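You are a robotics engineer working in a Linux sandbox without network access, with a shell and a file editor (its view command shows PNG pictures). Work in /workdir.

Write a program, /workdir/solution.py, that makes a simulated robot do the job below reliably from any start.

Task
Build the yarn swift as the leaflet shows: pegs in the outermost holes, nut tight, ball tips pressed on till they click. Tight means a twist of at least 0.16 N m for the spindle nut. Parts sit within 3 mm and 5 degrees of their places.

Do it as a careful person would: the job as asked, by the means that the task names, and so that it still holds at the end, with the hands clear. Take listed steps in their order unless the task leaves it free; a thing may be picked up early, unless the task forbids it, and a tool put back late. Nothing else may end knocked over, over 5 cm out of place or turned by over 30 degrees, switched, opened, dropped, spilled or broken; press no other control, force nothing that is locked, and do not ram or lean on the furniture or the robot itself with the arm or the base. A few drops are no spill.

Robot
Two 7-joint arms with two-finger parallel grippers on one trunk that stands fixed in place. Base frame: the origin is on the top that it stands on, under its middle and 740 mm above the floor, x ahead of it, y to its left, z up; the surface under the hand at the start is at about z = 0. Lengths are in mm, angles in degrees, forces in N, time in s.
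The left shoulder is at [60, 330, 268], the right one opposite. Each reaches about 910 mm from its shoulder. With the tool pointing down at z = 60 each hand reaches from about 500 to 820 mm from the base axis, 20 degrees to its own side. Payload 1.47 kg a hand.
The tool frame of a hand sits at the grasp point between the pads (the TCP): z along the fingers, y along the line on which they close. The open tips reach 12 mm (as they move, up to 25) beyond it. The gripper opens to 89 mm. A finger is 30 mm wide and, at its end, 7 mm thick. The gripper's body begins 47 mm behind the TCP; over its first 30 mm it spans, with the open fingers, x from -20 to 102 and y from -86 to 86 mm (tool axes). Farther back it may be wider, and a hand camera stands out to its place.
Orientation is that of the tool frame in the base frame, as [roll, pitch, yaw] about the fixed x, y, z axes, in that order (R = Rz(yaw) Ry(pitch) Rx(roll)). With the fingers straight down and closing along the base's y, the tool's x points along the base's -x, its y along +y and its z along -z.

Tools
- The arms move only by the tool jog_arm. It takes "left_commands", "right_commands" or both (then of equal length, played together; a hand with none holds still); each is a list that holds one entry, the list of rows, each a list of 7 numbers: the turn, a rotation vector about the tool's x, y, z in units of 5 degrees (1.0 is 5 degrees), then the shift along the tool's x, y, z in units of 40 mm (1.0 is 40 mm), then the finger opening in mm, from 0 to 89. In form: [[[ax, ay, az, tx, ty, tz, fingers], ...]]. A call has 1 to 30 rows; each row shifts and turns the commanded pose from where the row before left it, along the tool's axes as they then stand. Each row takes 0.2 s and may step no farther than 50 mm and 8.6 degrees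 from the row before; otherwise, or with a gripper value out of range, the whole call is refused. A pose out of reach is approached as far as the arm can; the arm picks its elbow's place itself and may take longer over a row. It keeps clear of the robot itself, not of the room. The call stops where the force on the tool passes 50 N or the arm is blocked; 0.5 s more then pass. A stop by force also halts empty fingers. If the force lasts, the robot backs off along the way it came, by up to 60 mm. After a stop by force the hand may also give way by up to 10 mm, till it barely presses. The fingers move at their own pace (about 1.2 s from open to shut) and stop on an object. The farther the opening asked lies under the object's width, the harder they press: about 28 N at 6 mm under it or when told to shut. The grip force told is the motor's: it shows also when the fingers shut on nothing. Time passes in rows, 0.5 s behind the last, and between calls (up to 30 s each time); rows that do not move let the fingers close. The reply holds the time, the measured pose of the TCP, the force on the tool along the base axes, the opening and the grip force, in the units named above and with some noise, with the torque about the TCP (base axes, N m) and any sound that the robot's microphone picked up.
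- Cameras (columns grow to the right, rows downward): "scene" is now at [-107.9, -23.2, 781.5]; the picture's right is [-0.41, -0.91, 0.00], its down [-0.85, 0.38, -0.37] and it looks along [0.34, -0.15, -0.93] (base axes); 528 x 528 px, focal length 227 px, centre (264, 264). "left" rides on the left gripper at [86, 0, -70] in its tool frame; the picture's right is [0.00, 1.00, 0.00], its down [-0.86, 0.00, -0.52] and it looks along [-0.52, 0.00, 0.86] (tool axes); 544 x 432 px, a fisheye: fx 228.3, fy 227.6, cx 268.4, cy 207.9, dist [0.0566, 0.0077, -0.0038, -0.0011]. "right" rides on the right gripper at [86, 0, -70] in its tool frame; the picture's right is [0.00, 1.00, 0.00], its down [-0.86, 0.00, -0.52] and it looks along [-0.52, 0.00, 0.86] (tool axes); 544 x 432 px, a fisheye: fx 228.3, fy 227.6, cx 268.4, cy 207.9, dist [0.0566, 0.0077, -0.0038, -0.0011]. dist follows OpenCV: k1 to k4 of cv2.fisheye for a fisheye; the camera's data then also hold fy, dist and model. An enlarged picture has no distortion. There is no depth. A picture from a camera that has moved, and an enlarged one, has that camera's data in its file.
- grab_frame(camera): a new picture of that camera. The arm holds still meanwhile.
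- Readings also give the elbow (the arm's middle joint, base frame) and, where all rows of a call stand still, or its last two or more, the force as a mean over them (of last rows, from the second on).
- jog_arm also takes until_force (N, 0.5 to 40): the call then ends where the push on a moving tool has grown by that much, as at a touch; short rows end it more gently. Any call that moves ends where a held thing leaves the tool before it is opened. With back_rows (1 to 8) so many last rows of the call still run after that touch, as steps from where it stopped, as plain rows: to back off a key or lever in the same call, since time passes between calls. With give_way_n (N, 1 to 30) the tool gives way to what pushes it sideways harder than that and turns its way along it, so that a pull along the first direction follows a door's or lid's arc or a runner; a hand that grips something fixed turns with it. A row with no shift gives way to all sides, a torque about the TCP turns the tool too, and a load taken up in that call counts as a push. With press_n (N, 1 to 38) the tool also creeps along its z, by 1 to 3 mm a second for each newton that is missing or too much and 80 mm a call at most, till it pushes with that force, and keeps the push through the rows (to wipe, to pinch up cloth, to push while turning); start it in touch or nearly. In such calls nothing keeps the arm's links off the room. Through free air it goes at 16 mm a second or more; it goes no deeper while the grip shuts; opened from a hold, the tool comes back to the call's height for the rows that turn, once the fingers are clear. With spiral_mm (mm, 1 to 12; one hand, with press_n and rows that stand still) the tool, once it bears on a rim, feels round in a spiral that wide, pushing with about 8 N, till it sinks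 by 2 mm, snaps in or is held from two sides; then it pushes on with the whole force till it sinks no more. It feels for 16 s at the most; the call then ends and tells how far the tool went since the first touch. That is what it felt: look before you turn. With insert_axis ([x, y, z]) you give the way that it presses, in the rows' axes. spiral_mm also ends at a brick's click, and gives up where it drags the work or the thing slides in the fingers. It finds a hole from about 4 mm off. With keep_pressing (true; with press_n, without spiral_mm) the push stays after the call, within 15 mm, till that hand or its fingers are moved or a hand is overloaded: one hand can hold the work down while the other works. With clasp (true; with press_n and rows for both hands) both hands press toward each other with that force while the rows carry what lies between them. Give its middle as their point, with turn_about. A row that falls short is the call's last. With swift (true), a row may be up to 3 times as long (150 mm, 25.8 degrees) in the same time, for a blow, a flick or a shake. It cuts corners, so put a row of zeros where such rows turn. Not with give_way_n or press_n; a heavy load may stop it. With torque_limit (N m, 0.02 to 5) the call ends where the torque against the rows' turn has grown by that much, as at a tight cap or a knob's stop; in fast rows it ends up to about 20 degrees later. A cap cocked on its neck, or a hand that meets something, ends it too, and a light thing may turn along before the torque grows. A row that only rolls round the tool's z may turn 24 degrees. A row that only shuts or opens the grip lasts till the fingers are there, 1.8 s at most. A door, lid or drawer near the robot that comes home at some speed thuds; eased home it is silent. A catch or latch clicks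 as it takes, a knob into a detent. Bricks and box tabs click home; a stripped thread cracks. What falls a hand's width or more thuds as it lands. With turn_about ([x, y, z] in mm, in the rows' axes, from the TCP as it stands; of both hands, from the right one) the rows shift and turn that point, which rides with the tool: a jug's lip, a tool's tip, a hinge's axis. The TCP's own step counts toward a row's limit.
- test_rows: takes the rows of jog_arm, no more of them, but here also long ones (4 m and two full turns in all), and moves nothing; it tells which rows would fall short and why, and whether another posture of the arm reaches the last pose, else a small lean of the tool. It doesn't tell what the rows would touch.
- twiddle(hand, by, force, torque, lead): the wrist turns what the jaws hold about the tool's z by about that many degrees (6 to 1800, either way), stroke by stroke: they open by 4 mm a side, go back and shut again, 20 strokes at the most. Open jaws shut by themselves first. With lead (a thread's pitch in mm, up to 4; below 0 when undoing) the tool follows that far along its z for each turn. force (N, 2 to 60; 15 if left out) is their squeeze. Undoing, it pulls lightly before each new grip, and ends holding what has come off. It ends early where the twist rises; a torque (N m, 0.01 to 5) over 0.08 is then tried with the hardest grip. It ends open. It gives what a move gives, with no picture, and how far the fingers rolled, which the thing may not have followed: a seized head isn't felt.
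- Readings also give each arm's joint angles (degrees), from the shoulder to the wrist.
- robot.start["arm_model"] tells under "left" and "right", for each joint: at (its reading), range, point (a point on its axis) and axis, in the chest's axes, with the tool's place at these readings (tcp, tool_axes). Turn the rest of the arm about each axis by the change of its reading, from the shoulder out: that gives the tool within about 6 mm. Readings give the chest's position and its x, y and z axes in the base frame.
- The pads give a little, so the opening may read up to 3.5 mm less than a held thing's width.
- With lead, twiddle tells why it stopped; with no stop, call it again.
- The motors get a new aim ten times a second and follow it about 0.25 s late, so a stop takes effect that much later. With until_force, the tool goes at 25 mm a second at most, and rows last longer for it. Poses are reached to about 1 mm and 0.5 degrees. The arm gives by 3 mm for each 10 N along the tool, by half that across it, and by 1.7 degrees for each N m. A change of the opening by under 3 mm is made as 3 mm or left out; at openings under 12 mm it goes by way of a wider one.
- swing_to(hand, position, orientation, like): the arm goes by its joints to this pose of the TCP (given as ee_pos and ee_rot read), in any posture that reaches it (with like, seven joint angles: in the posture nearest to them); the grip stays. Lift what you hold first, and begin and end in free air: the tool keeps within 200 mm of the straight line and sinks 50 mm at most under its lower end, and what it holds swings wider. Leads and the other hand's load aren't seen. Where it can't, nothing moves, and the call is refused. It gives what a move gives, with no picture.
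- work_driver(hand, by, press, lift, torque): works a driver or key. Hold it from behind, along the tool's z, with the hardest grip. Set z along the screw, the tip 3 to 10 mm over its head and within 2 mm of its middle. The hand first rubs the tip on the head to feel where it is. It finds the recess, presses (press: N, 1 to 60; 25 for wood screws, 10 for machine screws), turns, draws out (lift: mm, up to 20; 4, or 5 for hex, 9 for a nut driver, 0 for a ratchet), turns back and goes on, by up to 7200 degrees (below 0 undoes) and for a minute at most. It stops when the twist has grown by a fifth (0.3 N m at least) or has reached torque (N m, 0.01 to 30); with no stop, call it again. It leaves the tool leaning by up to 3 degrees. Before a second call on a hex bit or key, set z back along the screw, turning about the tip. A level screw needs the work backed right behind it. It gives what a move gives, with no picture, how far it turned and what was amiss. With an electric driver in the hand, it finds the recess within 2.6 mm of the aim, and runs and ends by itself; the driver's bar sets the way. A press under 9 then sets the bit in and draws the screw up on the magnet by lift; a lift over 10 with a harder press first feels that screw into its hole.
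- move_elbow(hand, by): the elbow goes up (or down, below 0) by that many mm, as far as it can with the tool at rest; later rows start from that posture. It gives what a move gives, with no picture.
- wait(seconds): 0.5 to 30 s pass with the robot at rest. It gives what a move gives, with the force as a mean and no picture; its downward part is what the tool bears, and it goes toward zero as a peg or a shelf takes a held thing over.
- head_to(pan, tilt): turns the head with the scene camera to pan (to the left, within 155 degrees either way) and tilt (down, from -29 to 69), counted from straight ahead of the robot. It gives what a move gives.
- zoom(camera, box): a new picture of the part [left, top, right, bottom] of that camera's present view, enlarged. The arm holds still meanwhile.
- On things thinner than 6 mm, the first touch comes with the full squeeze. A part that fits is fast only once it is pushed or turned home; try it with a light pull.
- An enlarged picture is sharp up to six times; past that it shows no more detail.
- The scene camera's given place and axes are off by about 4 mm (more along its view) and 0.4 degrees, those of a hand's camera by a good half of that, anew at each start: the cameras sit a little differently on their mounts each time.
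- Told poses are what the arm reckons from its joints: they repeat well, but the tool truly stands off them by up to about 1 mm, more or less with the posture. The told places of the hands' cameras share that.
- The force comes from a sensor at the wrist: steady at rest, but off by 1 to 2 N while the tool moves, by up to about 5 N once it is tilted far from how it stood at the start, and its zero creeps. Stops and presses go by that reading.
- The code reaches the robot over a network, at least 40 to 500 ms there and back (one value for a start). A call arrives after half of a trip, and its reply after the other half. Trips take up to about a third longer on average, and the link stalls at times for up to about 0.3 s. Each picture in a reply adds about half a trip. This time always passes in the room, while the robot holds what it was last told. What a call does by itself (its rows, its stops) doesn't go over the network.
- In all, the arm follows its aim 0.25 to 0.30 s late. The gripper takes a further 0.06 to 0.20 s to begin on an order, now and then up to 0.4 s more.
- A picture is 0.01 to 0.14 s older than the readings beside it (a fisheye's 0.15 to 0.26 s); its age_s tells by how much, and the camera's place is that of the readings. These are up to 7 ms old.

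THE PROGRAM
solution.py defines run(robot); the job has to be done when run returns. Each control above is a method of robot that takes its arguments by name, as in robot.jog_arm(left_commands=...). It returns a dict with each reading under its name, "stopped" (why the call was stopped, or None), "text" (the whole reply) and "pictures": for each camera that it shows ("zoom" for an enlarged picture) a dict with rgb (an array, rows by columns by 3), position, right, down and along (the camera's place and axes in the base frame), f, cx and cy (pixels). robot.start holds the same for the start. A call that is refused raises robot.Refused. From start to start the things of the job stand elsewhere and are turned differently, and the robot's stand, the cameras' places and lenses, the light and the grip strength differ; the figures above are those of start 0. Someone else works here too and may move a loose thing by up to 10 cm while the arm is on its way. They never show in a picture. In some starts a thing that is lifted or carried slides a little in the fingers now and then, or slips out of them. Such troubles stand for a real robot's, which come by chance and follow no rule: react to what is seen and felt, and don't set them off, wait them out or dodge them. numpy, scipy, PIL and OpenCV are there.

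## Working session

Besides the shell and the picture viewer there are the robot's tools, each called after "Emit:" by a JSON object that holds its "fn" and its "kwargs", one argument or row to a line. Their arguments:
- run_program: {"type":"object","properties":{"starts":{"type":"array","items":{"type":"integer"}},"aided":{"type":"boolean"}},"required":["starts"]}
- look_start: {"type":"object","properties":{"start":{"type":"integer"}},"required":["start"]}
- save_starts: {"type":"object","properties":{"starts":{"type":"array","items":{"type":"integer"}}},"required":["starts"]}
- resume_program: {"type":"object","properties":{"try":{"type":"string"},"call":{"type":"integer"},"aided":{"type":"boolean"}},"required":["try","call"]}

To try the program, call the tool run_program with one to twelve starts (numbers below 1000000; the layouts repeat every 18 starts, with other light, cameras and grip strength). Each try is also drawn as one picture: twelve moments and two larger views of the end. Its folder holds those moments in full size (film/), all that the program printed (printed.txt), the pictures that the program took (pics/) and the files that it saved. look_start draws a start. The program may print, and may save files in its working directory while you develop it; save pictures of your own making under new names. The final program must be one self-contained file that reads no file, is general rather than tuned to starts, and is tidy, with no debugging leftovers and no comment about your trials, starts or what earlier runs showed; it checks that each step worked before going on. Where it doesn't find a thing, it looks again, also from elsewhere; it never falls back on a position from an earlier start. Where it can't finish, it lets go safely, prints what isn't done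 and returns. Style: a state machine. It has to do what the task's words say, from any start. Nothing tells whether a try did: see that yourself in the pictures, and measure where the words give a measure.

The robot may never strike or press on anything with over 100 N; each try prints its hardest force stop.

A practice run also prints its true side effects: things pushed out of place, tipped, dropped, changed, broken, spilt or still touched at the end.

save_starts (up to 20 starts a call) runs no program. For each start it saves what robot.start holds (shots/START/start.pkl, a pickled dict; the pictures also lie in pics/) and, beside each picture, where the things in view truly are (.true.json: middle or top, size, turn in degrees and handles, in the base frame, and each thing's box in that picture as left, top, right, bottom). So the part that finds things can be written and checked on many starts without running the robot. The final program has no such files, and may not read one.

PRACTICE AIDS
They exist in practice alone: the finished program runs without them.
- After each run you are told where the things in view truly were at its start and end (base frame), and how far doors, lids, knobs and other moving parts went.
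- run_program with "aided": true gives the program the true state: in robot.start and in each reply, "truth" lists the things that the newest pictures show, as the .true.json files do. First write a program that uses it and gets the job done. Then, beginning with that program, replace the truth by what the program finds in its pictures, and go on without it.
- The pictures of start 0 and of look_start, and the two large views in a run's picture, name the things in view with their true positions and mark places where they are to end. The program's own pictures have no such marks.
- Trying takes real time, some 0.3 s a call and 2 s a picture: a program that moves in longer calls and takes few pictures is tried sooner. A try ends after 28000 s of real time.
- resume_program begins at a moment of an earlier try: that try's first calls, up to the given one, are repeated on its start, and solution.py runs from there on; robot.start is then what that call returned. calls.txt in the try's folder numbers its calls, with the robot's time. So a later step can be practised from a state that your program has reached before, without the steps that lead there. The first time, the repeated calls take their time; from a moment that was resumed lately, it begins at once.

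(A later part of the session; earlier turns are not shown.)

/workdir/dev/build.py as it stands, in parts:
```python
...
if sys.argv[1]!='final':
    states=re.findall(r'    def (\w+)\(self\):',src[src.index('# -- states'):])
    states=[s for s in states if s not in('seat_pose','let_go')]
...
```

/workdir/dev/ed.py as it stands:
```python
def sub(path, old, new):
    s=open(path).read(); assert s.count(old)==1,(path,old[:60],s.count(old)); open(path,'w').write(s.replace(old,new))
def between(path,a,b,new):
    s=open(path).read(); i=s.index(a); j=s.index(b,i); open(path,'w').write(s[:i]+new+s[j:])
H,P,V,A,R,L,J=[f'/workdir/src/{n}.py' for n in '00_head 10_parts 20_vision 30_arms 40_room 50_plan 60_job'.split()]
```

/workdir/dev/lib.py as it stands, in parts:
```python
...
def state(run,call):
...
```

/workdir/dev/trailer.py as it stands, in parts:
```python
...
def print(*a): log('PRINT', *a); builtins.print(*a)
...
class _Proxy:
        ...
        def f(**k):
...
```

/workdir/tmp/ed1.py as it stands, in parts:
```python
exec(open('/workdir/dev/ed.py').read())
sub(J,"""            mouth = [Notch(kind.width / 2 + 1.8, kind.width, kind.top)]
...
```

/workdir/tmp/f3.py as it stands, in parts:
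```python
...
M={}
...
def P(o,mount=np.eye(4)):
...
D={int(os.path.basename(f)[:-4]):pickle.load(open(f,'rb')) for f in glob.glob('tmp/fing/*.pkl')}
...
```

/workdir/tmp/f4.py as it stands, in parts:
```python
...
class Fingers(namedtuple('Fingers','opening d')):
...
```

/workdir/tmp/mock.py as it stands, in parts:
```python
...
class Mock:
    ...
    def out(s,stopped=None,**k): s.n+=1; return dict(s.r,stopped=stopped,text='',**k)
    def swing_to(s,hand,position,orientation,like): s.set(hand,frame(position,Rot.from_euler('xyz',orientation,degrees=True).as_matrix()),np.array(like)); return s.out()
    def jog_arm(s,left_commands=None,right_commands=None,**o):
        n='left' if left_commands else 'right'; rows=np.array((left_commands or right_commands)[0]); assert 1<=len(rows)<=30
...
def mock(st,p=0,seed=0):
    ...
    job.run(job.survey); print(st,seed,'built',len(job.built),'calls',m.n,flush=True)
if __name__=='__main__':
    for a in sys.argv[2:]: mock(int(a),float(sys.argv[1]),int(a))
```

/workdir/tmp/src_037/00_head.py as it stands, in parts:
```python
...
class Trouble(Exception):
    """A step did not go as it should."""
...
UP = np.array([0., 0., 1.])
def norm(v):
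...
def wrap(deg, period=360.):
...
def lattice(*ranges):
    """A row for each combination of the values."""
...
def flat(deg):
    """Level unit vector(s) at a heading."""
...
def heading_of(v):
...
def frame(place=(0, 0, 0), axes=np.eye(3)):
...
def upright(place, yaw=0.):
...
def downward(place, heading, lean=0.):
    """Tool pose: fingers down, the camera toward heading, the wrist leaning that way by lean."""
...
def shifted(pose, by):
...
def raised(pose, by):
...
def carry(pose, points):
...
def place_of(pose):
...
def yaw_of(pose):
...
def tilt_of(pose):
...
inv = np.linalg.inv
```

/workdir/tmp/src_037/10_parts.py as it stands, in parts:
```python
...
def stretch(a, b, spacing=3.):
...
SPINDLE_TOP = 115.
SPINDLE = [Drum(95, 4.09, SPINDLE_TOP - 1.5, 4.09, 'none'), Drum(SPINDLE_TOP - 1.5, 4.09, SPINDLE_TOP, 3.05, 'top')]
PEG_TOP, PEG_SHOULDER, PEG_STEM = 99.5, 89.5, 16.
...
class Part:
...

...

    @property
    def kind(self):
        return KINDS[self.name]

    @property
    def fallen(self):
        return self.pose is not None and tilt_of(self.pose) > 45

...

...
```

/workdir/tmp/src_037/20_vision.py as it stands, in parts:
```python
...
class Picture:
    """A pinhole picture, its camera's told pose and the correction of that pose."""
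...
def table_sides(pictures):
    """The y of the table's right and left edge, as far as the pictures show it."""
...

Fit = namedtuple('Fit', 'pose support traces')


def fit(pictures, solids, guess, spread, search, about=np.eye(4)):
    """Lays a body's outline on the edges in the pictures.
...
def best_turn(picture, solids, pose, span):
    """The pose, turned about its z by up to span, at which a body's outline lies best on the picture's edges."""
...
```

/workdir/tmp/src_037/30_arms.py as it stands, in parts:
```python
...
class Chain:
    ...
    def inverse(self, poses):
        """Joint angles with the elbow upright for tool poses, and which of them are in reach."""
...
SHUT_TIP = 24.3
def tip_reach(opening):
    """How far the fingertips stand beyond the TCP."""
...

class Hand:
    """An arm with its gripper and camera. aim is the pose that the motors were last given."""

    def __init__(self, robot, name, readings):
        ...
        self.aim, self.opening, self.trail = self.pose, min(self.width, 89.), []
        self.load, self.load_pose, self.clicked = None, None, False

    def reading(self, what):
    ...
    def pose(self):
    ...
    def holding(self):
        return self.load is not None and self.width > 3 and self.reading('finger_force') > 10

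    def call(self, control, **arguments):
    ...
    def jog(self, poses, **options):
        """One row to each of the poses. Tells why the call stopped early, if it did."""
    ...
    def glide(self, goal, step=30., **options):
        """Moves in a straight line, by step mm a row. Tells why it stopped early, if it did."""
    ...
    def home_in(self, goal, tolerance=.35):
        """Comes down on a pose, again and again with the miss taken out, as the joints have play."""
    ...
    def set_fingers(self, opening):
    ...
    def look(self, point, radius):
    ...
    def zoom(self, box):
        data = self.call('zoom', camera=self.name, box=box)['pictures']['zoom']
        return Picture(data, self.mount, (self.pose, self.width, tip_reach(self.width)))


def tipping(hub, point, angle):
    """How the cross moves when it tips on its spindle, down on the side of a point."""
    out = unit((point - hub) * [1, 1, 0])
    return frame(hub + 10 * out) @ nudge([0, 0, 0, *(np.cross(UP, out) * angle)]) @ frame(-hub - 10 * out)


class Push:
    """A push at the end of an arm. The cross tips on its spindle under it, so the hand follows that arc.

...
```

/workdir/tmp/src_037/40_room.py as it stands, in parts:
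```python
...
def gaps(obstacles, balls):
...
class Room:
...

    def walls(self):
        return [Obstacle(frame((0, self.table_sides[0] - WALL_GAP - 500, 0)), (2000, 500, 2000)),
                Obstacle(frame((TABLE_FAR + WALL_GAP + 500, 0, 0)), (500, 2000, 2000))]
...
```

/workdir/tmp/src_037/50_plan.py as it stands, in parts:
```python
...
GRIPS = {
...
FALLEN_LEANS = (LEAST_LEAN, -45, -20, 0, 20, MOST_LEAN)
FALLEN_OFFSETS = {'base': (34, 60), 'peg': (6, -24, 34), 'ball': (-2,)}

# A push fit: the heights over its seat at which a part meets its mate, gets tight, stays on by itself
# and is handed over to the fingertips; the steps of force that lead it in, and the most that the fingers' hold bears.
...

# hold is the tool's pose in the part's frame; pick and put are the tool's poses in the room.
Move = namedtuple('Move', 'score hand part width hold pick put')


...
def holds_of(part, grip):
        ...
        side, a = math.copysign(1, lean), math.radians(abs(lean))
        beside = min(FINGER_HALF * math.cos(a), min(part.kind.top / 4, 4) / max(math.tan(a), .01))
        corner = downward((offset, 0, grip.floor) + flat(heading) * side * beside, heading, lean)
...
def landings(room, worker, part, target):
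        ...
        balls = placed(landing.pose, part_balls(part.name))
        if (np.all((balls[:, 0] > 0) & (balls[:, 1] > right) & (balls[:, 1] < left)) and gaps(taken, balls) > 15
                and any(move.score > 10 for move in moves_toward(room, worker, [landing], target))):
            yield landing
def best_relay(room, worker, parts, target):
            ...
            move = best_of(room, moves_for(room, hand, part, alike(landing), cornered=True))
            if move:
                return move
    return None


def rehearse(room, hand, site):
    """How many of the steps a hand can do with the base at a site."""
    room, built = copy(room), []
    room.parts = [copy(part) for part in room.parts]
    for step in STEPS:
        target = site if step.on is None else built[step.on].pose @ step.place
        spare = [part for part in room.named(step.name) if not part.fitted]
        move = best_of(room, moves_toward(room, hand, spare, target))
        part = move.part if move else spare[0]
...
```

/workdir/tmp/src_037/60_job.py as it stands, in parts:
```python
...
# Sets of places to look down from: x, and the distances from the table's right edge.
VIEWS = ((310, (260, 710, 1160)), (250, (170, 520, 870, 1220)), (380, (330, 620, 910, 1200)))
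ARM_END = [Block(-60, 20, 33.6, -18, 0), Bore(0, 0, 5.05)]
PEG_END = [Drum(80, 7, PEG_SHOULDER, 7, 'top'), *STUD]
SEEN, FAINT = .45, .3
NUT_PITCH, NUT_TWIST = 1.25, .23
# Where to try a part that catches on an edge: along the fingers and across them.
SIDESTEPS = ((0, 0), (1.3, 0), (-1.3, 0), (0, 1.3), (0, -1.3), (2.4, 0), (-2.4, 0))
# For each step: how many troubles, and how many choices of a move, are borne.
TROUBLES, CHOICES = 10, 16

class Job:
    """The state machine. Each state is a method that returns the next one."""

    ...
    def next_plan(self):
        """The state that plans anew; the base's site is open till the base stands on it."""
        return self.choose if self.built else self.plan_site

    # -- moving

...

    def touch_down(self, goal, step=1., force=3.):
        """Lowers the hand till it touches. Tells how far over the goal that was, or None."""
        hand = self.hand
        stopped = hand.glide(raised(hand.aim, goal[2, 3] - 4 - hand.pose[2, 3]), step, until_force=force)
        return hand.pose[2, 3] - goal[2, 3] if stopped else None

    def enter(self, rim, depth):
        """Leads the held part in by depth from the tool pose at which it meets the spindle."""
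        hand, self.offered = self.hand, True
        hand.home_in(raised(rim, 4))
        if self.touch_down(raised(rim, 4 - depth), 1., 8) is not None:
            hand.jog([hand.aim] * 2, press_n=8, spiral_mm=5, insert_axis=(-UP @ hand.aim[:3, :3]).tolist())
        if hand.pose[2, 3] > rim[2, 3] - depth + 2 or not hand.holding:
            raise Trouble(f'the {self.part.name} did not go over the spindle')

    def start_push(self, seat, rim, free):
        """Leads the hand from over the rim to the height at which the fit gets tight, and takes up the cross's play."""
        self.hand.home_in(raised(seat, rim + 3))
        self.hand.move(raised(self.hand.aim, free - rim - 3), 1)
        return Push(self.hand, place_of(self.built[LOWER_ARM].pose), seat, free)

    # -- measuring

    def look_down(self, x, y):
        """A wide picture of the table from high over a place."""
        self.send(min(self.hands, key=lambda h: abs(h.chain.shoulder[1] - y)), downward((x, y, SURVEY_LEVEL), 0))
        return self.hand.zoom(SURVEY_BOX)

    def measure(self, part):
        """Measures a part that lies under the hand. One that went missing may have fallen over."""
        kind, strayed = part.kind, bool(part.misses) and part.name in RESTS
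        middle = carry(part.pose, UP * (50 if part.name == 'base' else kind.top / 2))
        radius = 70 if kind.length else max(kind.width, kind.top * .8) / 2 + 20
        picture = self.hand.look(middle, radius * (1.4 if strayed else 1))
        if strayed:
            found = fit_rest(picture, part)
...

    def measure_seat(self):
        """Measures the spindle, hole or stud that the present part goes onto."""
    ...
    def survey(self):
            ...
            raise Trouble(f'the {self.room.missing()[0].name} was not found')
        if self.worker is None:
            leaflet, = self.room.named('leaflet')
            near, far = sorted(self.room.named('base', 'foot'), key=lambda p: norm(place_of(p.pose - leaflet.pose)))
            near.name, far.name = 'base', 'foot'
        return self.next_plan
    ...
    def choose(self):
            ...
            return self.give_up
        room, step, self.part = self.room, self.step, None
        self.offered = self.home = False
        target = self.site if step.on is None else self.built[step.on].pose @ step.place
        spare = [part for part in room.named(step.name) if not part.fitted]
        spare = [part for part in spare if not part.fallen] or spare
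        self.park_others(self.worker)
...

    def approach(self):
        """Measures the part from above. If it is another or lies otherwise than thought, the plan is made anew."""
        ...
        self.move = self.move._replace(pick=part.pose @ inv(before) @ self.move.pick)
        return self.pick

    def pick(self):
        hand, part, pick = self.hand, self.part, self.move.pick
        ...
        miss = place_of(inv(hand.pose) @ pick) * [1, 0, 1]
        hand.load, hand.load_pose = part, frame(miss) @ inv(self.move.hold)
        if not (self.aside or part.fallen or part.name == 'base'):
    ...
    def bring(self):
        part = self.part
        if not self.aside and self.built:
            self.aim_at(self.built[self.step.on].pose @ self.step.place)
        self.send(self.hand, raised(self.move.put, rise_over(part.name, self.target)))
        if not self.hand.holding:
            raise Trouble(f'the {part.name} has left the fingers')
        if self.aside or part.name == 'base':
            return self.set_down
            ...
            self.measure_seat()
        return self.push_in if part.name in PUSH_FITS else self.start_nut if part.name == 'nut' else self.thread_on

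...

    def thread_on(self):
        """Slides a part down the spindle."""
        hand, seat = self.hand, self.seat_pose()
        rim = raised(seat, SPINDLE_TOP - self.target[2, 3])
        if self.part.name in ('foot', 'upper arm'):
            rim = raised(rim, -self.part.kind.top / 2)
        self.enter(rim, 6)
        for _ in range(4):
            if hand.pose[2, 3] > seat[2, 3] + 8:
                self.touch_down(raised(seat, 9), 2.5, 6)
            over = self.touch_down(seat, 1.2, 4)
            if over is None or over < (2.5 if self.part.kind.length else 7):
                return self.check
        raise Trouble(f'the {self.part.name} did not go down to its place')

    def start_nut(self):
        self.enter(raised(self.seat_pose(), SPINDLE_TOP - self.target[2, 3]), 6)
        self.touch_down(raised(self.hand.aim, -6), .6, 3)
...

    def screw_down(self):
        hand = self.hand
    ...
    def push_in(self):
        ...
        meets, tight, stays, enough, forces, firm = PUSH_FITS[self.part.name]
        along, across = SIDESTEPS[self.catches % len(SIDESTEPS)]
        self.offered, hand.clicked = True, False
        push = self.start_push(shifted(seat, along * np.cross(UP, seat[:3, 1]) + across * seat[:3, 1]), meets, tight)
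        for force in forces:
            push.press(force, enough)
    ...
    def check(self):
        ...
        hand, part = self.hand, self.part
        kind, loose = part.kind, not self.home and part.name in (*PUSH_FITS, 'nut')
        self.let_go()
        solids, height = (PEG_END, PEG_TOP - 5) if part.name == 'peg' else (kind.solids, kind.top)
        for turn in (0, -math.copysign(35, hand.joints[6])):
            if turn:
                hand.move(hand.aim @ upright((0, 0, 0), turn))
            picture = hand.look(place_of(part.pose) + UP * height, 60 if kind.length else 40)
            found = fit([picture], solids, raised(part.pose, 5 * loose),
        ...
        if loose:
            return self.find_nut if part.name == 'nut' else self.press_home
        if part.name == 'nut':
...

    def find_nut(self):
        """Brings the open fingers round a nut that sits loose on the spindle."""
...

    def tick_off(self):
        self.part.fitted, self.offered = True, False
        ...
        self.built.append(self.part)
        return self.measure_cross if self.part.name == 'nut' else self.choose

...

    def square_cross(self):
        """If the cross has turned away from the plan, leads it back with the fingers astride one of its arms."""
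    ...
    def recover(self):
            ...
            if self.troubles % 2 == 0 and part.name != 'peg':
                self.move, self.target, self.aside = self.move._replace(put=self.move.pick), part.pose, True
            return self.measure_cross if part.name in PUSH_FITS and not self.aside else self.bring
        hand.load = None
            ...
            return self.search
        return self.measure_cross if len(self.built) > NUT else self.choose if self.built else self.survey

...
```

```bash
cd /workdir && cat > tmp/ed7.py <<'E'
exec(open('/workdir/dev/ed.py').read())
# --- arms
sub(A,'''class Hand:
''','''class Fingers(namedtuple('Fingers', 'opening')):
    """The edges of the fingertips that a hand's camera sees, in the tool's frame."""
    LINES = np.array([((-13, .5, 0), (13, .5, 0)), ((-15, .25, -3), (-15, .25, -30)),
                      ((15, 2.5, -1.2), (15, 6.5, -1.2)), ((15, 7.2, -1), (15, 7.2, -9))])

    def edges(self, eye):
        lines = self.LINES + (0, self.opening / 2, tip_reach(self.opening))
        return [stretch(a, b, norm(b - a) / 12.5) for side in (1, -1) for a, b in lines * (1, side, 1)]

    def holds(self, p):
        return np.zeros(p.shape[:-1], bool)


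class Hand:
''')
sub(A,'''        self.load, self.load_pose, self.clicked = None, None, False
''','''        self.load, self.load_pose, self.load_width, self.clicked = None, None, 0., False
''')
sub(A,'''        return self.load is not None and self.width > 3 and self.reading('finger_force') > 10
''','''        return self.load is not None and abs(self.width - self.load_width) < 5 and self.reading('finger_force') > 10

    def take(self, part, load_pose):
        self.load, self.load_pose, self.load_width = part, load_pose, self.width
''')
sub(A,'''        return Picture(data, self.mount, (self.pose, self.width, tip_reach(self.width)))
''','''        return Picture(data, self.mount, (self.pose, self.width, tip_reach(self.width)))

    def check_camera(self):
        """Corrects the camera's place on the hand by where it sees the open fingertips."""
        picture = self.look(carry(self.pose, UP * 8), self.width / 2 + 22)
        picture.gripper = None
        found = fit([picture], [Fingers(self.width)], self.pose, (5, 5, 5, 0, 0, 0), (6, 6, 10),
                    frame(axes=self.eye[:3, :3]))
        if found.support > SEEN:
            self.mount = inv(picture.told) @ self.pose @ inv(found.pose) @ picture.pose
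''')
sub(J,'''SEEN, FAINT = .45, .3
''','')
sub(V,'''Fit = namedtuple('Fit', 'pose support traces')
''','''Fit = namedtuple('Fit', 'pose support traces')
SEEN, FAINT = .45, .3
''')
# --- room
sub(R,'''    def walls(self):
''','''    def on_table(self, balls):
        x, y = balls[..., 0], balls[..., 1]
        return np.all((x > 0) & (y > self.table_sides[0]) & (y < self.table_sides[1]), -1)

    def walls(self):
''')
# --- plan
sub(L,'''        if (np.all((balls[:, 0] > 0) & (balls[:, 1] > right) & (balls[:, 1] < left)) and gaps(taken, balls) > 15
''','''        if (room.on_table(balls) and gaps(taken, balls) > 15
''')
sub(L,"min(part.kind.top / 4, 4) / max","min(part.kind.top / 4 - 1, 4) / max")
sub(L,'''# hold is the tool's pose in the part's frame; pick and put are the tool's poses in the room.
Move = namedtuple('Move', 'score hand part width hold pick put')
''','''# hold is the tool's pose in the part's frame; pick and put are the tool's poses in the room.
Move = namedtuple('Move', 'score hand part width hold pick put drags', defaults=(False,))
''')
sub(L,'''def rehearse(room, hand, site):
''','''def ways_out(room, part):
    """Shifts along the table that are free for a part, each with the room that it has after it; the best ones."""
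    taken = [o._replace(pad=40) for o in MAST + room.columns()] + room.shapes(p for p in room.parts if p is not part)
    ways = DRAG * flat(np.arange(0., 360, 15))
    poses = shifted(part.pose, np.linspace(0, 1, 8)[:, None, None] * ways)
    free = gaps(taken, placed(poses, part_balls(part.name)))
    open_ = (free.min(0) > np.minimum(free[0], 8) - 2) & room.on_table(place_of(poses[-1])[:, None] + ways[:, None])
    return sorted(zip(ways[open_], free[-1, open_]), key=lambda entry: -entry[1])[:3]


def best_drag(room, parts):
    """A move that slides one of the parts out of a tight corner under the shut fingertips."""
    found = []
    for hand, part in product(room.hands, parts):
        kind, width, obstacles = part.kind, GRIPS[part.name].width, room.obstacles(hand, without=[part])
        offsets, headings, leans = lattice((50, -50) if kind.length else (0,), range(0, 360, 15), DRAG_LEANS).T
        top = place_of(part.ground) + UP * 2 * carry(part.pose, UP * (kind.bottom + kind.top) / 2)[2]
        picks = downward(top + np.outer(offsets, part.pose[:3, 0]), headings, leans)
        picks = picks @ frame(np.outer(np.sign(leans), (-FINGER_HALF, 0, 0)) - UP * SHUT_TIP)
        hovers = ease(room, hand, [raised(picks, HOVER)], obstacles, width + FINGER_PLAY)[0]
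        for way, free in ways_out(room, part):
            puts = shifted(picks, way)
            scores = ease(room, hand, [picks, puts, raised(picks, HOVER), raised(puts, HOVER)], obstacles, 0)[0]
            scores = np.minimum(scores, hovers) + free - abs(leans) / 4
            i = scores.argmax()
            if scores[i] > -np.inf:
                found.append(Move(scores[i], hand, part, width, inv(part.pose) @ picks[i], picks[i], puts[i], True))
    return max(found, key=lambda move: move.score, default=None)


def rehearse(room, hand, site):
''')
sub(L,'''FALLEN_OFFSETS = {'base': (34, 60), 'peg': (6, -24, 34), 'ball': (-2,)}
''','''FALLEN_OFFSETS = {'base': (34, 60), 'peg': (6, -24, 34), 'ball': (-2,)}
DRAG, DRAG_LEANS = 45., (0, 15, 30, -15, -30, -45)
''')
# --- job
sub(J,"(250, (170, 520, 870, 1220))","(250, (200, 530, 870, 1200))")
sub(J,'''# For each step: how many''','''# How far a part is moved to and fro each time that it catches on the spindle.
WRIGGLES = (1.3, 2, 1.3, 2, 2.6, 2.6)
# For each step: how many''')
between(J,'''        """The state that plans anew;''','''    # -- moving''','''        """The state that plans anew; the base's site is open till the base stands on it."""
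        return self.plan_site if not self.built else self.measure_swift if self.troubles else self.choose

''')
between(J,'''    def touch_down(''','''    def start_push(''','''    def touch_down(self, goal, step=1., force=3.):
        """Lowers the hand to a little under a goal. Tells whether it touched on the way."""
        hand = self.hand
        stopped = hand.glide(raised(hand.aim, goal[2, 3] - 4 - hand.pose[2, 3]), step, until_force=force)
        self.feel_load()
        return bool(stopped)

    def feel_load(self):
        if self.hand.load and not self.hand.holding:
            raise Trouble(f'the {self.part.name} has left the fingers')

    def slide_down(self, goal, slack, wriggles):
        """Lowers the held part along the spindle, wriggling it where it catches. Tells whether it came near goal."""
        hand = self.hand
        for reach in (0, *wriggles):
            if reach:
                low = raised(hand.aim, -2.5)
                hand.jog([*shifted(low, reach * flat(np.repeat(np.arange(8) * 135., 2))), low])
            if hand.pose[2, 3] < goal[2, 3] + 12 or not self.touch_down(raised(goal, 9), 2.5, 6):
                self.touch_down(goal, 1.2, 4)
            if hand.pose[2, 3] < goal[2, 3] + slack:
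                return True
        return False

    def enter(self, height):
        """Leads the held part over the spindle's end, which it meets at a height over its seat."""
        rim, self.offered = raised(self.seat_pose(), height), True
        for count in range(len(SIDESTEPS)):
            self.hand.home_in(raised(sidestep(rim, count), 4))
            if self.slide_down(raised(rim, -6), 2, WRIGGLES[:2]):
                return
            self.hand.move(raised(self.hand.aim, 10))
        raise Trouble(f'the {self.part.name} did not go over the spindle')

''')
sub(J,'''class Job:
''','''def sidestep(pose, count):
    along, across = SIDESTEPS[count % len(SIDESTEPS)]
    return shifted(pose, along * np.cross(UP, pose[:3, 1]) + across * pose[:3, 1])


class Job:
''')
sub(J,'''        return self.hand.zoom(SURVEY_BOX)
''','''        if self.worker is None:
            self.hand.check_camera()
        return self.hand.zoom(SURVEY_BOX)
''')
between(J,'''    def measure_seat(self):''','''    # -- states''','''    def locate(self, what, solids, pose, height):
        """Measures how far something that lies under the hand is from the pose it should have."""
        pictures = [self.hand.look(place_of(pose) + UP * height, 26)]
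        found = fit(pictures, solids, pose, (5, 5, 0, 0, 0, 2 * (solids is ARM_END)), (13, 13, 0))
        if solids is ARM_END and found.support > SEEN:
            found = fit(pictures, solids[1:], found.pose, (5, 5, 0, 0, 0, 0), (3, 3, 0))
        if found.support < SEEN:
            raise Trouble(f'the {what} is not where it was')
        return place_of(found.pose - pose)

    def measure_spindle(self):
        self.shift_swift(self.locate('spindle', SPINDLE, self.built[0].pose, SPINDLE_TOP - 4))

    def measure_seat(self):
        """Measures the spindle, hole or stud that the present part goes onto."""
        if self.step.name not in PUSH_FITS:
            self.measure_spindle()
            return self.aim_at(self.place)
        place, hub = self.place, place_of(self.built[LOWER_ARM].pose)
        shift = (self.locate('hole', ARM_END, place, 0) if self.step.name == 'peg' else
                 self.locate('stud', PEG_END, self.built[self.step.on].pose, PEG_TOP - 5))
        self.turn_cross(wrap(heading_of(place_of(place) + shift - hub) - heading_of(place_of(place) - hub)))
        return self.aim_at(shifted(place, shift))

    def shift_swift(self, by):
        for part in self.built:
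            part.pose = shifted(part.pose, by)

    def turn_cross(self, by):
        """Turns the arms with all that they carry or, while there are none, the feet."""
        hub = place_of(self.built[0].pose)
        for part in self.built[LOWER_ARM:] or self.built:
            part.pose = upright(hub, by) @ frame(-hub) @ part.pose

''')
sub(J,'''    @property
    def next_plan(self):''','''    @property
    def place(self):
        """Where the present step's part belongs."""
        return self.site if self.step.on is None else self.built[self.step.on].pose @ self.step.place

    @property
    def next_plan(self):''')
sub(J,'''        target = self.site if step.on is None else self.built[step.on].pose @ step.place
        spare = [part for part in room.named(step.name) if not part.fitted]
        spare = [part for part in spare''','''        spare = [part for part in room.named(step.name) if not part.fitted]
        spare = [part for part in spare''')
sub(J,"room, step, self.part = self.room, self.step, None","room, step, target, self.part = self.room, self.step, self.place, None")
between(J,'''            if move:
                self.part, self.move, self.target = move.part''','''    def approach(self)''','''            if move:
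                break
        move = move or best_drag(room, spare)
        if not move:
            self.part = spare[self.troubles % len(spare)]
            raise Trouble(f'the {step.name} cannot be brought to its place from where it seems to lie')
        self.part, self.move, self.target = move.part, move, move.put @ inv(move.hold) if self.aside else target
        return self.approach

''')
sub(J,'''        return self.pick

''','''        return self.drag if self.move.drags else self.pick

    def drag(self):
        """Slides a part into the open, with the shut fingertips on its top."""
        hand, move = self.hand, self.move
        hand.set_fingers(0)
        hand.move(raised(move.pick, 45))
        if self.touch_down(raised(move.pick, 12), 5, 6) or not self.touch_down(raised(move.pick, -3)):
            raise Trouble(f'the fingertips did not meet the {self.part.name}')
        hand.move(raised(hand.aim, -2), 1)
        hand.move(shifted(hand.aim, place_of(move.put - move.pick)), 4, until_force=15)
        self.rise()
        hand.set_fingers(move.width + FINGER_PLAY)
        self.part.pose = self.target
        return self.next_plan

''')
sub(J,"hand.load, hand.load_pose = part, frame(miss) @ inv(self.move.hold)","hand.take(part, frame(miss) @ inv(self.move.hold))")
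sub(J,'''        if not self.aside and self.built:
            self.aim_at(self.built[self.step.on].pose @ self.step.place)
''','''        if not self.aside:
            self.aim_at(self.place)
''')
sub(J,'''        if not self.hand.holding:
            raise Trouble(f'the {part.name} has left the fingers')
''','''        self.feel_load()
''')
between(J,'''    def thread_on(self):''','''    def screw_down(self):''','''    def thread_on(self):
        notch = self.part.kind.top / 2 if self.part.name in ('foot', 'upper arm') else 0
        self.enter(SPINDLE_TOP - notch - self.target[2, 3])
        return self.start_nut if self.part.name == 'nut' else self.slide_home

    def slide_home(self):
        self.home = self.slide_down(self.seat_pose(), 2.5 if self.part.kind.length else 5, WRIGGLES)
        if not self.home:
            raise Trouble(f'the {self.part.name} did not go down to its place')
        return self.check

    def start_nut(self):
        self.touch_down(raised(self.hand.aim, -6), .6, 3)
        self.hand.load, self.part.pose = None, self.target
        return self.screw_down

''')
sub(J,"return self.push_in if part.name in PUSH_FITS else self.start_nut if part.name == 'nut' else self.thread_on","return self.push_in if part.name in PUSH_FITS else self.thread_on")
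sub(J,'''        along, across = SIDESTEPS[self.catches % len(SIDESTEPS)]
        self.offered, hand.clicked = True, False
        push = self.start_push(shifted(seat, along * np.cross(UP, seat[:3, 1]) + across * seat[:3, 1]), meets, tight)
''','''        self.offered, hand.clicked = True, False
        push = self.start_push(sidestep(seat, self.catches), meets, tight)
''')
sub(J,'''        kind, loose = part.kind, not self.home and part.name in (*PUSH_FITS, 'nut')
        self.let_go()
''','''        kind, loose = part.kind, not self.home
        self.let_go()
        if len(self.built) < NUT:
            with suppress(Trouble):
                self.measure_seat()
            part.pose = frame(place_of(self.target), part.pose[:3, :3])
''')
sub(J,"return self.find_nut if part.name == 'nut' else self.press_home","return self.press_home if part.name in PUSH_FITS else self.retake")
between(J,'''    def find_nut(self):''','''    def tick_off(self):''','''    def retake(self):
        """Measures how high a part sits that is loose on the spindle, and takes it again unless it is home."""
        hand, part, kind = self.hand, self.part, self.part.kind
        found = fit([hand.look(place_of(part.pose) + UP * (kind.top + 8), 50)], kind.solids, raised(part.pose, 10),
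                    (.5, .5, 8, 0, 0, 3 * bool(kind.length)), (1, 1, 16))
        if found.support < FAINT:
            raise Trouble(f'the {part.name} is not seen on the spindle')
        over = max(found.pose[2, 3] - part.pose[2, 3], 0)
        self.home = over < 3 and part.name != 'nut'
        if self.home:
            return self.check
        self.send(hand, raised(self.move.put, rise_over(part.name, self.target)))
        hand.move(raised(self.move.put, over), 4, until_force=8)
        if part.name == 'nut':
            return self.screw_down
        self.close_on_part()
        hand.take(part, inv(self.move.hold))
        return self.slide_home

''')
between(J,'''        return self.measure_cross if self.part.name == 'nut' ''','''    def square_cross(self):''','''        return self.measure_swift if self.part.name == 'nut' else self.choose

    def measure_swift(self):
        """Measures where the swift stands and how its uppermost bar is turned."""
        hand, bar_ = self.worker, [part for part in self.built if part.kind.length][-1]
        if not hand.load:
            hand.set_fingers(70)
        hub = place_of(bar_.pose)
        azimuth = heading_of(hub - hand.chain.shoulder)
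        heading = azimuth + wrap(yaw_of(bar_.pose) - azimuth, 180)
        self.send(hand, downward((*hub[:2], 240 if hand.load else 200), heading))
        if len(self.built) <= NUT:
            self.measure_spindle()
        picture, solids = hand.look(hub + flat(heading) * 70, 200), bar_.kind.solids[:-1]
        found = fit([picture], solids, best_turn(picture, solids, bar_.pose, 44), (1, 1, 0, 0, 0, 2), (0, 0, 0))
        self.turn_cross(wrap(yaw_of(found.pose) - yaw_of(bar_.pose)))
        return self.bring if hand.load else self.square_cross if len(self.built) > NUT else self.choose

''')
sub(J,'''                self.move, self.target, self.aside = self.move._replace(put=self.move.pick), part.pose, True
            return self.measure_cross if''','''                self.move, self.aside = self.move._replace(put=self.move.pick), True
                self.target = self.move.put @ inv(self.move.hold)
            return self.measure_swift if''')
sub(J,"return self.measure_cross if len(self.built) > NUT else self.choose if self.built else self.survey","return self.measure_swift if self.built else self.survey")
E
python3 tmp/ed7.py && python3 dev/build.py dev && python3 - <<'E'
exec(open('/workdir/tmp/f3.py').read())
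E=[]
for s in sorted(D):
    for o in D[s]:
        if o[2]<60: continue
        p=P(o); f=fit([p],[Fingers(o[2])],o[3],(5,5,5,0,0,0),(6,6,10),frame(axes=o[4][:3,:3]))
        est=place_of(inv(p.told)@o[3]@inv(f.pose)@p.told); ref=''
        if o[0][0]==M[s][0]:
            q=carry(inv(o[4]),(0,0,20)); ref=q-carry(inv(M[s][1]),q); E.append(est-ref)
        print(s,o[0],o[1],o[2],'%.2f'%f.support,est,ref)
print(np.mean(E,0),np.std(E,0))
j=state('037_start54',58); j.send=lambda *a:None
def swing(s,goal,joints):
    s.readings[s.name+'_joint angles']=joints; s.readings[s.name+'_ee_pos']=place_of(goal); s.readings[s.name+'_ee_rot']=Rot.from_matrix(goal[:3,:3]).as_euler('xyz',degrees=True); s.aim=goal
Hand.swing=swing; t=time.time(); j.choose(); m=j.move; print(time.time()-t,m.score,m.hand.name,m.drags,place_of(m.pick),place_of(m.put),yaw_of(m.pick),tilt_of(m.pick))
E
```

```text
20 left high 88.8 0.99 [ 1.7   0.32 -1.05] 
20 left lean 88.8 0.98 [ 1.57  0.73 -1.11] 
20 right high 88.8 1.00 [2.3  2.94 6.93] [2.45 3.22 6.76]
20 right lean 88.8 0.97 [2.59 3.09 7.24] [2.45 3.22 6.76]
36 left high 88.4 0.98 [ 3.22 -1.98  1.88] 
36 left lean 88.4 1.00 [ 3.14 -2.31  1.9 ] 
36 right high 88.8 0.98 [-1.45 -2.5   5.34] [-1.06 -2.43  6.16]
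36 right lean 88.8 0.99 [-1.47 -2.36  5.61] [-1.06 -2.43  6.16]
44 left high 89.0 0.92 [ 0.67 -0.83 -5.61] [ 0.85 -0.94 -5.  ]
44 left lean 89.0 0.99 [ 0.93 -0.88 -5.67] [ 0.85 -0.94 -5.  ]
44 right high 89.0 0.98 [-0.16  0.79  0.68] 
49 left high 88.8 1.00 [-1.4   0.99  4.94] [-1.2   0.95  3.87]
49 left lean 88.8 0.99 [-1.29  0.96  4.96] [-1.2   0.95  3.87]
49 right high 88.4 1.00 [ 1.65 -0.75  0.77] 
49 right lean 88.4 0.99 [ 1.9  -0.87  0.6 ] 
54 left high 88.8 1.00 [-0.41  2.34  0.52] 
54 left lean 88.8 1.00 [-0.37  2.4   0.83] 
54 right high 88.8 0.99 [ 4.02 -0.98  2.01] [ 4.3  -1.27  1.68]
54 right lean 88.8 0.97 [ 4.22 -1.23  2.08] [ 4.3  -1.27  1.68]
55 left high 88.4 0.99 [-1.5  -1.87 -0.17] [-1.58 -1.98 -0.41]
55 left lean 88.4 1.00 [-1.54 -1.71  0.11] [-1.58 -1.98 -0.41]
55 right high 88.7 0.98 [ 0.34 -0.05  0.21] 
56 left high 88.7 0.96 [-1.53 -2.62  0.87] 
56 left lean 88.7 1.00 [-1.45 -2.63  0.78] 
56 right high 88.7 0.99 [3.87 2.35 0.79] [3.85 2.69 1.06]
56 right lean 88.7 0.98 [3.95 2.49 1.07] [3.85 2.69 1.06]
58 left high 88.9 1.00 [ 2.66 -2.61  5.59] 
58 left lean 88.9 1.00 [ 2.68 -2.54  5.98] 
58 right high 88.9 0.94 [ 1.98 -1.09 -7.13] [ 2.18 -1.28 -8.47]
58 right lean 88.9 0.97 [ 1.85 -0.8  -7.03] [ 2.18 -1.28 -8.47]
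60 left high 88.8 0.99 [-0.71 -1.67 -2.95] 
60 left lean 88.8 1.00 [-0.43 -1.36 -2.37] 
60 right high 88.8 0.98 [ 1.87 -0.44  0.68] [ 2.29 -0.87  1.83]
60 right lean 88.8 0.99 [ 2.31 -0.38  0.74] [ 2.29 -0.87  1.83]
61 left high 88.9 0.99 [0.55 1.22 2.62] 
61 left lean 88.9 1.00 [0.54 1.44 2.55] 
61 right high 88.9 0.98 [ 1.35 -0.81 -2.01] [ 1.39 -0.63 -2.03]
61 right lean 88.9 0.98 [ 1.5  -0.78 -2.37] [ 1.39 -0.63 -2.03]
64 left high 88.7 0.97 [2.39 1.35 0.59] [2.36 1.69 0.28]
64 left lean 88.7 0.99 [2.38 1.65 0.67] [2.36 1.69 0.28]
64 right high 88.7 1.00 [ 2.73  3.75 -0.95] 
64 right lean 88.7 0.98 [ 2.82  3.68 -0.75] 
65 left high 88.9 0.95 [ 2.38  2.49 -3.65] [ 2.08  1.73 -3.91]
65 left lean 88.9 0.98 [ 1.65  2.37 -3.36] [ 2.08  1.73 -3.91]
65 right high 88.9 0.98 [-0.1   2.43  0.69] 
[-0.09  0.09  0.13] [0.2 0.3 0.7]
1.841705560684204 32.72658524999642 right True [255.59 210.3   46.3 ] [300.59 210.3   46.3 ] 14.999999999999998 180.0
```

```bash
cd /workdir && python3 - <<'E'
exec(open('/workdir/dev/ed.py').read())
sub(J,"move = move or best_drag(room, spare)","move = move or best_drag(room, [part for part in spare if part not in room.racked()])")
sub('/workdir/tmp/mock.py',"        return s.out()\n    def twiddle","        return s.out('touch' if 'drag' in who and o.get('until_force')==3 else None)\n    def twiddle")
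sub('/workdir/tmp/mock.py',"if __name__=='__main__':","""_travel=Room.travel
def travel(room,h,goal):
    q,ok=h.chain.inverse(goal); c=room.clearance(h,q,room.obstacles(h),gripper_balls(h.width))[0]
    if c<0: print('   tight goal %.0f'%c,h.name,place_of(goal).round(),traceback.extract_stack()[-3].name)
    _travel(room,h,goal)
Room.travel=travel
if __name__=='__main__':""")
E
(python3 tmp/mock.py 0.06 0 1 2 3 4 5 6 7 8 > tmp/m1.txt 2>&1 &  python3 tmp/mock.py 0.06 9 10 11 12 13 14 15 16 17 > tmp/m2.txt 2>&1; wait); cat tmp/m1.txt tmp/m2.txt | grep -v "^the \|tossed\|is built"; cat tmp/m1.txt tmp/m2.txt | grep "^the " | sed 's/the [a-z]*\( arm\)\? /X /' | sort | uniq -c
```

```text
0 0 built 16 calls 998
1 1 built 16 calls 708
2 2 built 16 calls 639
   out of reach left [133. 232. 203.] [ 60. -76.  -0. 168.  -3.  95.   9.] follow follow
   out of reach left [132. 231. 198.] [ 61. -76.  -0. 169.  -4.  94.  11.] follow follow
   out of reach left [132. 231. 196.] [ 61. -76.  -0. 169.  -4.  94.  11.] follow follow
   out of reach left [132. 232. 193.] [ 61. -76.  -0. 169.  -4.  93.  10.] follow follow
   out of reach left [132. 232. 191.] [ 61. -76.  -0. 170.  -4.  93.  10.] follow follow
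   out of reach left [132. 232. 188.] [ 61. -76.  -0. 170.  -4.  93.  10.] follow follow
   out of reach left [132. 232. 187.] [ 61. -76.  -0. 170.  -4.  93.  10.] follow follow
   out of reach left [133. 232. 186.] [ 61. -76.  -0. 171.  -4.  93.  10.] follow follow
   out of reach left [131. 231. 212.] [ 62. -75.  -0. 166.  -4.  96.  11.] follow follow
   out of reach left [131. 231. 210.] [ 62. -75.  -0. 166.  -4.  95.  11.] follow follow
   out of reach left [131. 231. 207.] [ 62. -75.  -0. 167.  -4.  95.  11.] follow follow
3 3 built 16 calls 675
4 4 built 16 calls 616
   out of reach left [144. 231. 156.] [ 56. -85.  -0. 178.  -4.  88. -29.] follow follow
   out of reach left [144. 230. 151.] [ 57. -85.  -0. 179.  -5.  87. -28.] follow follow
   out of reach left [144. 230. 149.] [ 57. -85.  -0. 179.  -5.  87. -28.] follow follow
   out of reach left [144. 230. 147.] [ 57. -85.  -0. 180.  -5.  87. -28.] follow follow
   out of reach left [144. 231. 146.] [ 57. -85.  -0. 180.  -5.  87. -28.] follow follow
   out of reach left [144. 231. 145.] [ 57. -86.  -0. 180.  -5.  87. -28.] follow follow
   out of reach left [149. 236. 162.] [ 47. -87.  -0. 178.   0.  89. -39.] push_in ease_off
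   out of reach left [149. 236. 162.] [ 47. -87.  -0. 178.  -0.  89. -39.] let_go set_fingers
5 5 built 16 calls 785
6 6 built 16 calls 606
   out of reach right [ 546. -999.   43.] [-49.  74.  -0.  44. -51.  36.  76.] move glide
   out of reach right [ 546. -999.   45.] [-49.  74.  -0.  44. -51.  36.  76.] touch_down glide
   out of reach right [ 546. -999.   43.] [-49.  74.  -0.  44. -51.  36.  76.] move glide
   out of reach right [ 546. -999.   43.] [-49.  74.  -0.  44. -51.  36.  76.] move glide
   out of reach right [ 546. -999.   45.] [-49.  74.  -0.  44. -51.  36.  76.] touch_down glide
   out of reach right [ 546. -999.   43.] [-49.  74.  -0.  44. -51.  36.  76.] move glide
Not done: ball, ball, ball
7 7 built 13 calls 706
8 8 built 16 calls 711
9 9 built 16 calls 657
10 10 built 16 calls 722
   tight goal -18 left [111. 266. 221.] bring
   out of reach left [105. 262. 159.] [ 62. -78.  -0. 175.  -2.  98.   8.] follow follow
   out of reach left [104. 261. 154.] [ 64. -77.  -0. 175.  -2.  98.  10.] follow follow
   out of reach left [105. 261. 152.] [ 64. -78.  -0. 176.  -2.  97.  10.] follow follow
   out of reach left [105. 261. 150.] [ 64. -78.  -0. 176.  -2.  97.  10.] follow follow
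   out of reach left [105. 261. 149.] [ 64. -78.  -0. 176.  -2.  97.  10.] follow follow
   out of reach left [105. 261. 148.] [ 64. -78.  -0. 177.  -2.  97.  10.] follow follow
   out of reach left [109. 269. 233.] [ 38. -86.  -0. 164.  -2. 108. -18.] move glide
   out of reach left [109. 269. 225.] [ 36. -87.  -0. 166.  -2. 107. -19.] start_push home_in
   out of reach left [109. 269. 218.] [ 34. -88.  -0. 167.  -2. 107. -21.] move glide
   out of reach left [100. 263. 203.] [ 24. -79.  -0. 168.  -7.  93. -31.] follow follow
   out of reach left [ 99. 262. 198.] [ 27. -79.  -0. 169.  -7.  93. -28.] follow follow
   out of reach left [ 99. 262. 196.] [ 27. -79.  -0. 169.  -7.  92. -28.] follow follow
   out of reach left [ 99. 262. 193.] [ 26. -79.  -0. 170.  -7.  92. -28.] follow follow
   out of reach left [ 99. 262. 191.] [ 26. -79.  -0. 170.  -7.  91. -28.] follow follow
   out of reach left [100. 263. 188.] [ 26. -79.  -0. 171.  -7.  91. -28.] follow follow
   out of reach left [100. 263. 187.] [ 26. -79.  -0. 171.  -7.  91. -29.] follow follow
   out of reach left [100. 263. 186.] [ 26. -79.  -0. 171.  -7.  91. -29.] follow follow
   out of reach left [109. 269. 212.] [ 33. -89.  -0. 168.  -2. 106. -22.] press_home ease_off
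   out of reach left [109. 269. 242.] [ 40. -85.  -0. 163.  -2. 109. -15.] move glide
   out of reach left [109. 269. 242.] [ 40. -85.  -0. 163.  -2. 109. -15.] let_go set_fingers
   out of reach left [109. 269. 238.] [ 39. -86.  -0. 163.  -2. 108. -16.] move glide
Not done: ball
11 11 built 15 calls 839
Not done: lower arm, upper arm, washer, nut, peg, peg, peg, peg, ball, ball, ball, ball
12 12 built 4 calls 524
   out of reach left [ 56. 211. 198.] [ 98. -76.  -0. 169.  -3.  95.  16.] follow follow
   out of reach left [ 56. 211. 196.] [ 98. -76.  -0. 169.  -3.  94.  16.] follow follow
   out of reach left [ 56. 211. 193.] [ 98. -76.  -0. 169.  -3.  94.  16.] follow follow
   out of reach left [ 56. 211. 191.] [ 98. -76.  -0. 170.  -3.  94.  16.] follow follow
   out of reach left [ 57. 211. 188.] [ 98. -76.  -0. 170.  -3.  93.  16.] follow follow
   out of reach left [ 57. 211. 187.] [ 98. -77.  -0. 170.  -3.  93.  16.] follow follow
   out of reach left [ 57. 211. 186.] [ 98. -77.  -0. 171.  -3.  93.  16.] follow follow
13 13 built 16 calls 1423
14 14 built 16 calls 611
15 15 built 16 calls 638
16 16 built 16 calls 891
17 17 built 16 calls 651
      1 X cannot be brought to its place from where it seems to lie
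     10 X has left the fingers
      1 X is not in its place
     34 X is not in the fingers as it was taken
      1 X is not seen on the spindle
     15 X is not where it was
     16 X is not where it was seen
```

```bash
cd /workdir && grep -v "out of reach" tmp/m2.txt | awk '/^11 11/,/^12 12/'; grep -v "out of reach" tmp/m1.txt | awk '/^6 6/,/^7 7/';  grep -v "out of reach" tmp/m2.txt | awk '/^12 12/,/^13 13/'; cat > tmp/m3.py <<'E'
import sys; a=sys.argv[1:]; __name__='x'
exec(open('/workdir/tmp/mock.py').read())
_c=Job.choose
def choose(s):
    r=_c(s)
    if r==s.approach and s.aside: print('  aside',s.part.name,s.move.hand.name,s.move.drags,place_of(s.part.pose).round(),'%.0f'%tilt_of(s.part.pose),place_of(s.target).round(),'%.0f'%tilt_of(s.target), 'turned %.0f'%wrap(yaw_of(s.built[0].pose)-yaw_of(s.site),180))
    return r
Job.choose=choose
for x in a: mock(int(x),.06,int(x))
E
python3 tmp/m3.py 12 7 | grep -v "out of reach"
```

```text
11 11 built 15 calls 839
the base is not where it was seen
   tossed base 0
the washer is not in the fingers as it was taken
the washer is not where it was seen
Not done: lower arm, upper arm, washer, nut, peg, peg, peg, peg, ball, ball, ball, ball
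12 12 built 4 calls 524
6 6 built 16 calls 606
the spacer has left the fingers
the lower arm is not in the fingers as it was taken
the spindle is not where it was
the upper arm is not in the fingers as it was taken
the peg is not in the fingers as it was taken
Not done: ball, ball, ball
7 7 built 13 calls 706
12 12 built 4 calls 524
the spacer is not where it was seen
the spindle is not where it was
   tossed spacer 100
the lower arm is not in the fingers as it was taken
the upper arm has left the fingers
the nut has left the fingers
   tossed nut 0
the spindle is not where it was
   tossed nut 90
the peg is not in the fingers as it was taken
the ball is not in the fingers as it was taken
the ball is not where it was seen
   tossed ball 145
the ball has left the fingers
   tossed ball 180
The yarn swift is built.
13 13 built 16 calls 1423
the base is not where it was seen
   tossed base 0
the washer is not in the fingers as it was taken
the washer is not where it was seen
  aside lower arm right False [343.  20.   0.] 0 [420. 260.   0.] 0 turned -34
  aside lower arm right False [420. 260.   0.] 0 [450. 230.   0.] 0 turned -34
  aside lower arm right False [450. 230.   0.] 0 [510. 200.   0.] 0 turned -34
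  aside lower arm right False [510. 200.   0.] 0 [450. 230.   0.] 0 turned -34
  aside lower arm right False [450. 230.   0.] 0 [510. 200.   0.] 0 turned -34
  aside lower arm right False [510. 200.   0.] 0 [450. 230.   0.] 0 turned -34
  aside lower arm right False [450. 230.   0.] 0 [510. 200.   0.] 0 turned -34
  aside lower arm right False [510. 200.   0.] 0 [450. 230.   0.] 0 turned -34
  aside lower arm right False [450. 230.   0.] 0 [510. 200.   0.] 0 turned -34
  aside lower arm right False [510. 200.   0.] 0 [450. 230.   0.] 0 turned -34
  aside lower arm right False [450. 230.   0.] 0 [510. 200.   0.] 0 turned -34
  aside lower arm right False [510. 200.   0.] 0 [450. 230.   0.] 0 turned -34
  aside lower arm right False [450. 230.   0.] 0 [510. 200.   0.] 0 turned -34
  aside lower arm right False [510. 200.   0.] 0 [450. 230.   0.] 0 turned -34
  aside lower arm right False [450. 230.   0.] 0 [510. 200.   0.] 0 turned -34
  aside lower arm right False [510. 200.   0.] 0 [450. 230.   0.] 0 turned -34
Not done: lower arm, upper arm, washer, nut, peg, peg, peg, peg, ball, ball, ball, ball
12 12 built 4 calls 524
the spacer has left the fingers
the lower arm is not in the fingers as it was taken
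the spindle is not where it was
the upper arm is not in the fingers as it was taken
the peg is not in the fingers as it was taken
  aside ball right True [ 276. -612.    0.] 0 [ 321. -612.    0.] 0 turned -5
  aside ball right True [ 321. -612.    0.] 0 [ 360. -635.    0.] 0 turned -5
  aside ball right True [ 360. -635.    0.] 0 [ 383. -674.    0.] 0 turned -5
  aside ball right True [ 383. -674.    0.] 0 [ 405. -713.    0.] 0 turned -5
  aside ball right True [ 405. -713.    0.] 0 [ 428. -752.    0.] 0 turned -5
  aside ball right True [ 428. -752.    0.] 0 [ 450. -791.    0.] 0 turned -5
  aside ball right True [ 450. -791.    0.] 0 [ 462. -834.    0.] 0 turned -5
  aside ball right True [ 462. -834.    0.] 0 [ 473. -878.    0.] 0 turned -5
  aside ball right True [ 473. -878.    0.] 0 [ 496. -917.   -0.] 0 turned -5
  aside ball right True [ 496. -917.   -0.] 0 [ 508. -960.   -0.] 0 turned -5
  aside ball right True [ 508. -960.   -0.] 0 [ 546. -983.   -0.] 0 turned -5
  aside ball right True [ 546. -983.   -0.] 0 [ 503. -994.   -0.] 0 turned -5
  aside ball right True [ 503. -994.   -0.] 0 [  546. -1006.    -0.] 0 turned -5
  aside ball right True [  546. -1006.    -0.] 0 [  501. -1006.    -0.] 0 turned -5
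  aside ball right True [  501. -1006.    -0.] 0 [  546. -1006.    -0.] 0 turned -5
  aside ball right True [  546. -1006.    -0.] 0 [  501. -1006.    -0.] 0 turned -5
Not done: ball, ball, ball
7 7 built 13 calls 706
```

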